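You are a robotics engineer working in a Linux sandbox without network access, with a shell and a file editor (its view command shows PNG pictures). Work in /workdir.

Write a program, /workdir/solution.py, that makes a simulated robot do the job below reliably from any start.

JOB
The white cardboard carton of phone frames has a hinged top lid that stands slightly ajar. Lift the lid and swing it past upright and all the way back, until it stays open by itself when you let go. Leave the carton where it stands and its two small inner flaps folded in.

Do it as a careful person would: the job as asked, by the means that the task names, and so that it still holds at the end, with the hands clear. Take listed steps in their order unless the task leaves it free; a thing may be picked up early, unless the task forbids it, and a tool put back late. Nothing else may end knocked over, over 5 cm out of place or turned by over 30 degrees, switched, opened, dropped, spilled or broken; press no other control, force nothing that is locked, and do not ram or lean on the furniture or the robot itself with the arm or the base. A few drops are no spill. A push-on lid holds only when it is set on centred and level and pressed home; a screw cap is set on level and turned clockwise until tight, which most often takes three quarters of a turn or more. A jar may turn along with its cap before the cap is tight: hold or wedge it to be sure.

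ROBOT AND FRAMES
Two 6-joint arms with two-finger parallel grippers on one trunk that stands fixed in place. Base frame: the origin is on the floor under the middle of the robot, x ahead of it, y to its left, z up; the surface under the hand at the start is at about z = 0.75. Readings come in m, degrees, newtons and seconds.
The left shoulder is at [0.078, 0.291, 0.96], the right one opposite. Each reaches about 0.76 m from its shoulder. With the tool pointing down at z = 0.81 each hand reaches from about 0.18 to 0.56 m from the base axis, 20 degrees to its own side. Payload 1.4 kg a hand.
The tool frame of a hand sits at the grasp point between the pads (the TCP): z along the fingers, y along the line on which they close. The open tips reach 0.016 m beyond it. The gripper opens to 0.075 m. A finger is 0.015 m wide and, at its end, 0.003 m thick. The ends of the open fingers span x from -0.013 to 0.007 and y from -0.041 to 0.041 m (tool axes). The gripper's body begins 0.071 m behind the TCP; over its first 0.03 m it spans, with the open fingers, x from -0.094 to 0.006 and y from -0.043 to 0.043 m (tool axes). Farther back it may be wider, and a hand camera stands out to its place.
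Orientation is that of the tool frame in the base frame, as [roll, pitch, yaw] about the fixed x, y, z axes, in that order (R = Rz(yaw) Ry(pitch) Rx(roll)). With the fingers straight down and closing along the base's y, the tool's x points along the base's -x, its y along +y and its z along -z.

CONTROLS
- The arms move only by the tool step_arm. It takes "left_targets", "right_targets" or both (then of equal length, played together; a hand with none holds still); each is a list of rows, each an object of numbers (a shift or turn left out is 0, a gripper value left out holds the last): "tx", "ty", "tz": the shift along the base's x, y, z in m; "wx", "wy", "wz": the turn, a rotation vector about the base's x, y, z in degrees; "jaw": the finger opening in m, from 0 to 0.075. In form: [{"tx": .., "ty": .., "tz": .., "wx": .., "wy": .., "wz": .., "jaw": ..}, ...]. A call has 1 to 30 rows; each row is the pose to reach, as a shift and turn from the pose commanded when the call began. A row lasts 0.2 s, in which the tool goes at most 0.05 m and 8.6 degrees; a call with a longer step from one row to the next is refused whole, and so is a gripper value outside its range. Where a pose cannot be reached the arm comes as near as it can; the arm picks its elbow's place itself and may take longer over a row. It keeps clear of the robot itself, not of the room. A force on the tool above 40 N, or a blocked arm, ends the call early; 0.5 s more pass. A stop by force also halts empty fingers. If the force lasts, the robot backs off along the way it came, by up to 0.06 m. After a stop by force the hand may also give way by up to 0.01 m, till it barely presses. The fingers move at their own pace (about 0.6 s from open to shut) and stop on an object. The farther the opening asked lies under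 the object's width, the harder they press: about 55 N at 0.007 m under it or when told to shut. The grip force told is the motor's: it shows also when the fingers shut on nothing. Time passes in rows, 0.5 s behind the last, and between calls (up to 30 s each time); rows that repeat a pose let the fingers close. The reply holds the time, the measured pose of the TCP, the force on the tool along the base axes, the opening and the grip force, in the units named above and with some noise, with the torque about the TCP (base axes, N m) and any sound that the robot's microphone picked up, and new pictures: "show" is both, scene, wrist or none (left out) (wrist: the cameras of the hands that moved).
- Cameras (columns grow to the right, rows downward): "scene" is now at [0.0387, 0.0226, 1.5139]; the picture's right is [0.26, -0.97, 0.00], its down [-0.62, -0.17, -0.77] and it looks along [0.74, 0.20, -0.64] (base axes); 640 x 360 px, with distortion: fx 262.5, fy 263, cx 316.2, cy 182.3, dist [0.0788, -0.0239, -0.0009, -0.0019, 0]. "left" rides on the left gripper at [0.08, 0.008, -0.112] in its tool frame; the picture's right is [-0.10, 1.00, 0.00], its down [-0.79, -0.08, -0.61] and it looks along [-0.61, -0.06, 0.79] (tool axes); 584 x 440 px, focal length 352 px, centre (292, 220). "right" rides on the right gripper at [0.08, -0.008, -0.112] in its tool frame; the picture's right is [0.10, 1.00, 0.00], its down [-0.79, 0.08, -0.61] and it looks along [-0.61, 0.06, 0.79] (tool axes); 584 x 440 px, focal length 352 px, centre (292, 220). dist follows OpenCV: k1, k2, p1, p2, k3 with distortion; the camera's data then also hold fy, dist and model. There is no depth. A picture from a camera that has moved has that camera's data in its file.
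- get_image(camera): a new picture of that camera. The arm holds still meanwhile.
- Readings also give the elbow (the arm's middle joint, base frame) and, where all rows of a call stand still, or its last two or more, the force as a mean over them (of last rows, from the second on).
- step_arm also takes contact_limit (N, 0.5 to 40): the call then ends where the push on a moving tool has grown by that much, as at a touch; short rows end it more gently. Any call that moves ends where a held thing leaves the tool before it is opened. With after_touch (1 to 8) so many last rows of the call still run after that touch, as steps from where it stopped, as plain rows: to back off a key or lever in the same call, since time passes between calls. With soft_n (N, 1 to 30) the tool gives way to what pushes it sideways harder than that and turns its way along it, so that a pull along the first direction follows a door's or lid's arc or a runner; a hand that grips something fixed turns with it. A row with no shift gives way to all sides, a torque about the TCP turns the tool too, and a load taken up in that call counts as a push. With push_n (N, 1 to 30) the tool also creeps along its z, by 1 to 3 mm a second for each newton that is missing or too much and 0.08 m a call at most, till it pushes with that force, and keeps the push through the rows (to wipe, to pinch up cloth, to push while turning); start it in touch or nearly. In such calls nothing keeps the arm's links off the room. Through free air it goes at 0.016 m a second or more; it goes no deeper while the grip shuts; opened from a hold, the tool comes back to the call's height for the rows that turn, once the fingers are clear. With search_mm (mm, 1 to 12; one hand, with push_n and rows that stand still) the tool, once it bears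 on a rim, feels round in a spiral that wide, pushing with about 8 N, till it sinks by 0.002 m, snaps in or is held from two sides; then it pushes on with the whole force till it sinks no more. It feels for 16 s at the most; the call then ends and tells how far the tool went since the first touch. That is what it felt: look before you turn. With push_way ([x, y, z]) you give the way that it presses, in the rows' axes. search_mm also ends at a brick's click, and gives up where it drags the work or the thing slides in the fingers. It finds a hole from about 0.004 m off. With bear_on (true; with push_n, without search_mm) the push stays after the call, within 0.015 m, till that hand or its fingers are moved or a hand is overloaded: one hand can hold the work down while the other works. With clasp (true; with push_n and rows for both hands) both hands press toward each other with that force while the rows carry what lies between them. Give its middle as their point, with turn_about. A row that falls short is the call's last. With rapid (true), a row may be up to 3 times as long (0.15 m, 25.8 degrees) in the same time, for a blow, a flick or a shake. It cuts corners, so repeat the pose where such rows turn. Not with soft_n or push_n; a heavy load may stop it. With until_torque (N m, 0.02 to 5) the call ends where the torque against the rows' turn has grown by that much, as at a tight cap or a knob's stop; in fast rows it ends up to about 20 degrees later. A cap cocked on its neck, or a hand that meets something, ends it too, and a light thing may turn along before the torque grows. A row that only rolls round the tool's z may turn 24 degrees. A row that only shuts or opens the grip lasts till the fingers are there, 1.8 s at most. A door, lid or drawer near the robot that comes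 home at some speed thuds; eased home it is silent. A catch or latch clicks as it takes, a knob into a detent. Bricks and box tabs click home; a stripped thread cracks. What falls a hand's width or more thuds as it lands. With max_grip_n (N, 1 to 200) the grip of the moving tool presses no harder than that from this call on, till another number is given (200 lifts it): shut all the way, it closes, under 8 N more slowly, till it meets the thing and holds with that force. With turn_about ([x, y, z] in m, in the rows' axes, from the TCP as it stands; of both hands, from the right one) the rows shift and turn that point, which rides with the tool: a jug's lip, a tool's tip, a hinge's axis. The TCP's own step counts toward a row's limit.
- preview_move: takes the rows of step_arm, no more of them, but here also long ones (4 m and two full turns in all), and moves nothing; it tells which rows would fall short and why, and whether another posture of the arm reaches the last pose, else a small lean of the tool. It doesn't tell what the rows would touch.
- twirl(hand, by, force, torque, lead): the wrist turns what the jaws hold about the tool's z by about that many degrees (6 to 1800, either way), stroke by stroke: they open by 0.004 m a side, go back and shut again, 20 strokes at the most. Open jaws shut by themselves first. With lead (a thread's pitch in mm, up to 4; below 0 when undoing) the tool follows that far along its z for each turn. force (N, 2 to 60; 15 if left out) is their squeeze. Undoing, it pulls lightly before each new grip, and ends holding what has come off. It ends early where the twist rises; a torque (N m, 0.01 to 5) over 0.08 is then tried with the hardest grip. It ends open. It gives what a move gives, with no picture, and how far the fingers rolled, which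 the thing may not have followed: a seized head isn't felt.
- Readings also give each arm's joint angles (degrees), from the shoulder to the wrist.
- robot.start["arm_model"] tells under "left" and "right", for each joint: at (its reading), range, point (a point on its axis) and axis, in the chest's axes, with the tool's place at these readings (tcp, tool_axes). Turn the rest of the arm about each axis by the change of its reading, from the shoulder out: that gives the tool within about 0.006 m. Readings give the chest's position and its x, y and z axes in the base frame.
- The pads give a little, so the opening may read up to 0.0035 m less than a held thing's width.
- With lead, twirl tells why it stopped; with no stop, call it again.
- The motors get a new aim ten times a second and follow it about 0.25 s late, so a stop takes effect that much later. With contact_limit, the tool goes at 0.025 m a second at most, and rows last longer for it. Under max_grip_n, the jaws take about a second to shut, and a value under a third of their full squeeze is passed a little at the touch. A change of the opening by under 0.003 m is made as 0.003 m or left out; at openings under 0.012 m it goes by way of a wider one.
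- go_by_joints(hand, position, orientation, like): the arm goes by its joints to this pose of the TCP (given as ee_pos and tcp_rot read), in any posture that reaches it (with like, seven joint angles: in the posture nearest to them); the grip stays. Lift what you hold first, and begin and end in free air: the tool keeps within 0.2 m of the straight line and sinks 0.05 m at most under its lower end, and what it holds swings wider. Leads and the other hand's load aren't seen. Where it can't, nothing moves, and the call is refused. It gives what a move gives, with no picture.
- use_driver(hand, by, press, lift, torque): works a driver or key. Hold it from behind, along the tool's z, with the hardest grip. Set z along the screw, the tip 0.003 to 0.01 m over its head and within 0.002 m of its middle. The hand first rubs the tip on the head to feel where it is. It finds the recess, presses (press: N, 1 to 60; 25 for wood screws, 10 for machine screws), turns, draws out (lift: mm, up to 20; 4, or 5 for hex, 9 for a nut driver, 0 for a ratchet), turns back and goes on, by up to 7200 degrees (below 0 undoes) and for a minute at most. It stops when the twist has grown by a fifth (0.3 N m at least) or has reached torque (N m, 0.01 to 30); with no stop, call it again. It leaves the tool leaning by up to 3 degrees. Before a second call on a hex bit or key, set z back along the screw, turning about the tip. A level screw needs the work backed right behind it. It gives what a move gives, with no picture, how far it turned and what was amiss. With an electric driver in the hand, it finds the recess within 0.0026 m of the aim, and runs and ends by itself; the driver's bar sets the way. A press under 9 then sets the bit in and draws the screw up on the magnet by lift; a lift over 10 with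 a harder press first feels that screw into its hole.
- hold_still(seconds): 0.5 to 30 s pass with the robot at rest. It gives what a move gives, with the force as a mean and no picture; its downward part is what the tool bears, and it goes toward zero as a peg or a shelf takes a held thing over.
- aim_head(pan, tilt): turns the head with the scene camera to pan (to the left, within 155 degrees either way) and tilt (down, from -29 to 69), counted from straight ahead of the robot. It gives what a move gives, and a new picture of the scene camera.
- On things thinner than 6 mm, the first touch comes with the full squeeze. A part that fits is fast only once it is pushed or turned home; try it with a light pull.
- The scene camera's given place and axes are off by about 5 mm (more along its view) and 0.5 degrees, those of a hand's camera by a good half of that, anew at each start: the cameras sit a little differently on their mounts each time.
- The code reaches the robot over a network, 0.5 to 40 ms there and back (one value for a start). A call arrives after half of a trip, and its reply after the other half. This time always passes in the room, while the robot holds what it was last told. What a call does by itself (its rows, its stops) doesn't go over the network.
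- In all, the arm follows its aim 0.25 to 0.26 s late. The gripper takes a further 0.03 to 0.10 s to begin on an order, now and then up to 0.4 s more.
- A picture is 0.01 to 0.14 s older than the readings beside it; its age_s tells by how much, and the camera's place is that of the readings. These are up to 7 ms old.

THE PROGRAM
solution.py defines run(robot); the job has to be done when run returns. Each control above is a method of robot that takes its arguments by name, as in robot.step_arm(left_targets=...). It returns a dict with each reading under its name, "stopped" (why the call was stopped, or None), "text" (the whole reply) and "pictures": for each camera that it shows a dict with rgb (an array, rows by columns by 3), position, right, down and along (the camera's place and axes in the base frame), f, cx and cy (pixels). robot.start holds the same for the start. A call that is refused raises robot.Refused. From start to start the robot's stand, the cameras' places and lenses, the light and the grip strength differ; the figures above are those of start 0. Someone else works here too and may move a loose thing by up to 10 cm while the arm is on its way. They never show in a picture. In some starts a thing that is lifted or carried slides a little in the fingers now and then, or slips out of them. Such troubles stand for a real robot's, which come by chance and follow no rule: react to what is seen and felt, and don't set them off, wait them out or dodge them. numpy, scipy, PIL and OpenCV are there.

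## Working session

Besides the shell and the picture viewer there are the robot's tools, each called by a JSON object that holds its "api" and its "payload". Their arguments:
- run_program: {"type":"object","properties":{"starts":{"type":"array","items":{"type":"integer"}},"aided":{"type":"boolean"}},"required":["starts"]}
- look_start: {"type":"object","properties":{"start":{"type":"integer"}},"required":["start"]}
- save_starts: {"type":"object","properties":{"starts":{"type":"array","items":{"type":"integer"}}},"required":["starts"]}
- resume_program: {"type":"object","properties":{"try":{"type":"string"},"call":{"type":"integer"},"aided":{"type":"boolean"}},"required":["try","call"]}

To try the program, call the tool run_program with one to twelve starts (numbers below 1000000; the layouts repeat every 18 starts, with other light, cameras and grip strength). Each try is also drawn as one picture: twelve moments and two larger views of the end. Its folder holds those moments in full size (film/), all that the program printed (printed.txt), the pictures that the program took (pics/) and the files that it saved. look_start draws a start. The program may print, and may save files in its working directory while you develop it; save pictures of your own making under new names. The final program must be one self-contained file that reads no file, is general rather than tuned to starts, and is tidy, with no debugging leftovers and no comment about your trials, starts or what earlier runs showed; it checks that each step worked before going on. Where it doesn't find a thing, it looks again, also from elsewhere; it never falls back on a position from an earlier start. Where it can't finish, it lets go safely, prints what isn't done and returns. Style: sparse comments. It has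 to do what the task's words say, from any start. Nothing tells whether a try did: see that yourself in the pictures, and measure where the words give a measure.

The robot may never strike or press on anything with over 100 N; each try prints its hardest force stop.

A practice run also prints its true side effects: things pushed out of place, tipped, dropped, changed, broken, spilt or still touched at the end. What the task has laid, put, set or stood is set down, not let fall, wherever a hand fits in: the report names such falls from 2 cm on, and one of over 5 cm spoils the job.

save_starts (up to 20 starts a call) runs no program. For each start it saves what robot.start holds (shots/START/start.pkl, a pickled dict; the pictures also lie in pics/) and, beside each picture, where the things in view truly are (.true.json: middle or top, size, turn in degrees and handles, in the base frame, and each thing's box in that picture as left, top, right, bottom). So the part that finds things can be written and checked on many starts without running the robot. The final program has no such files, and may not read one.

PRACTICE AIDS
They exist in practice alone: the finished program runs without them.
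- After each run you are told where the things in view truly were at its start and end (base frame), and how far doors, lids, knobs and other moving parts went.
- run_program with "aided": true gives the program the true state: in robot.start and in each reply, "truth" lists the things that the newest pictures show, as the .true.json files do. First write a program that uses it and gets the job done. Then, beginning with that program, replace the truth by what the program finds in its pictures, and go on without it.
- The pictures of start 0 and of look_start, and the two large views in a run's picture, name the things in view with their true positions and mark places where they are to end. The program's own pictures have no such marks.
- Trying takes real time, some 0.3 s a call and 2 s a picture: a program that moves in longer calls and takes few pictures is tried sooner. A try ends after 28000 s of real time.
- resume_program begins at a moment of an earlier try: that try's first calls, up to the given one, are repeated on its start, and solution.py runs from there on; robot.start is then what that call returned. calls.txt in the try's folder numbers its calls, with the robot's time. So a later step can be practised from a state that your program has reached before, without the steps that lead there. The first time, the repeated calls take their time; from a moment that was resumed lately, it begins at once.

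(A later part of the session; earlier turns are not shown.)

View /workdir/runs/013_start219121/film.png

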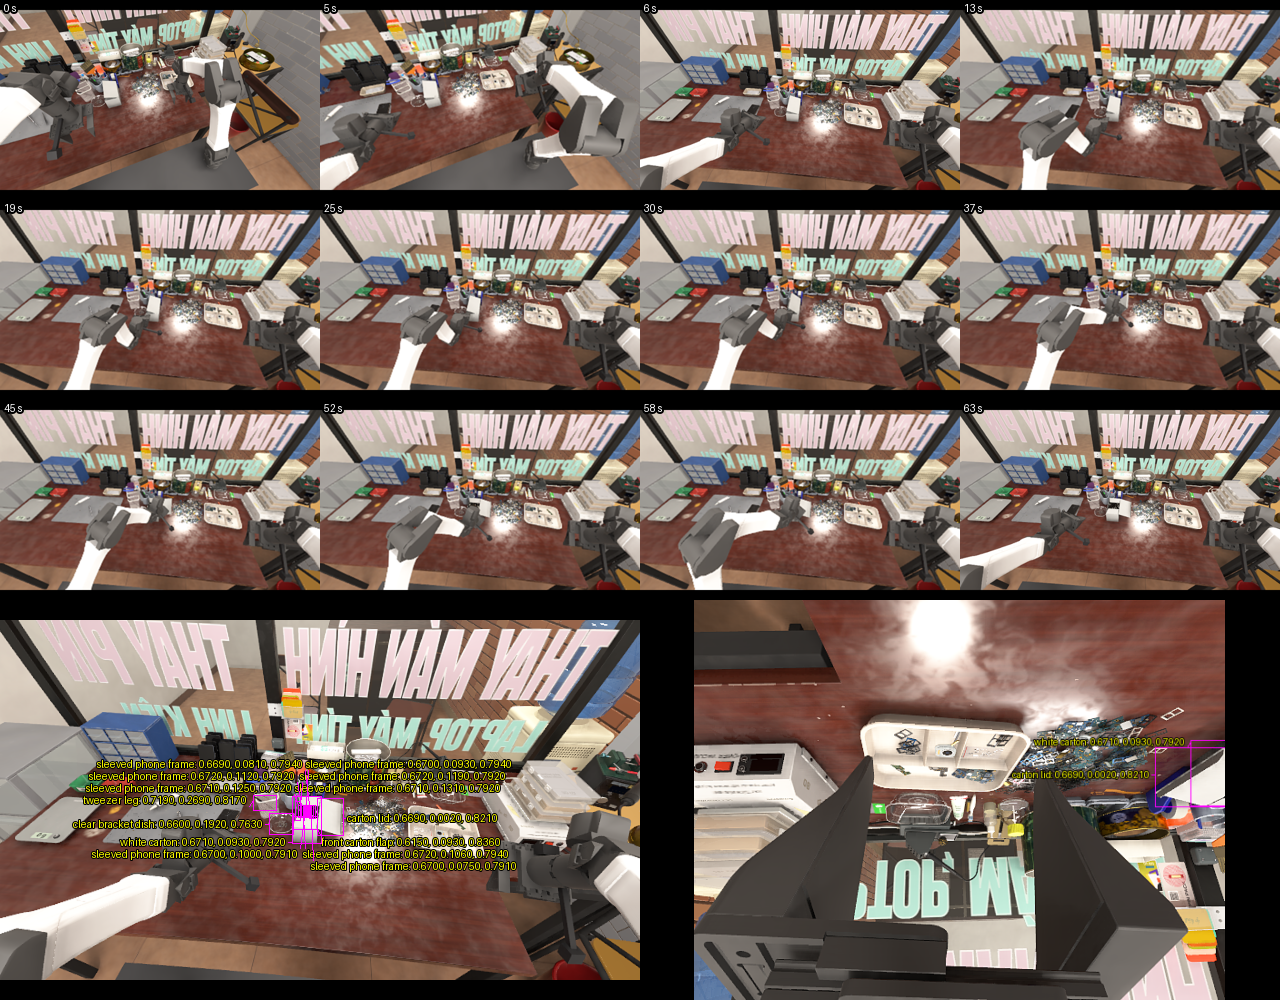

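```bash
cd /workdir && cmp solution.py runs/013_start219121/solution.py && echo same && grep -nE "truth|open\(|pickle|imwrite|note\(|TODO" solution.py; cat runs/013_*/printed.txt | sort | uniq -c
```

```text
same
      1 The lid stays open at 198 degrees.
      1 The lid stays open at 199 degrees.
      6 The lid stays open at 200 degrees.
      4 The lid stays open at 201 degrees.
```

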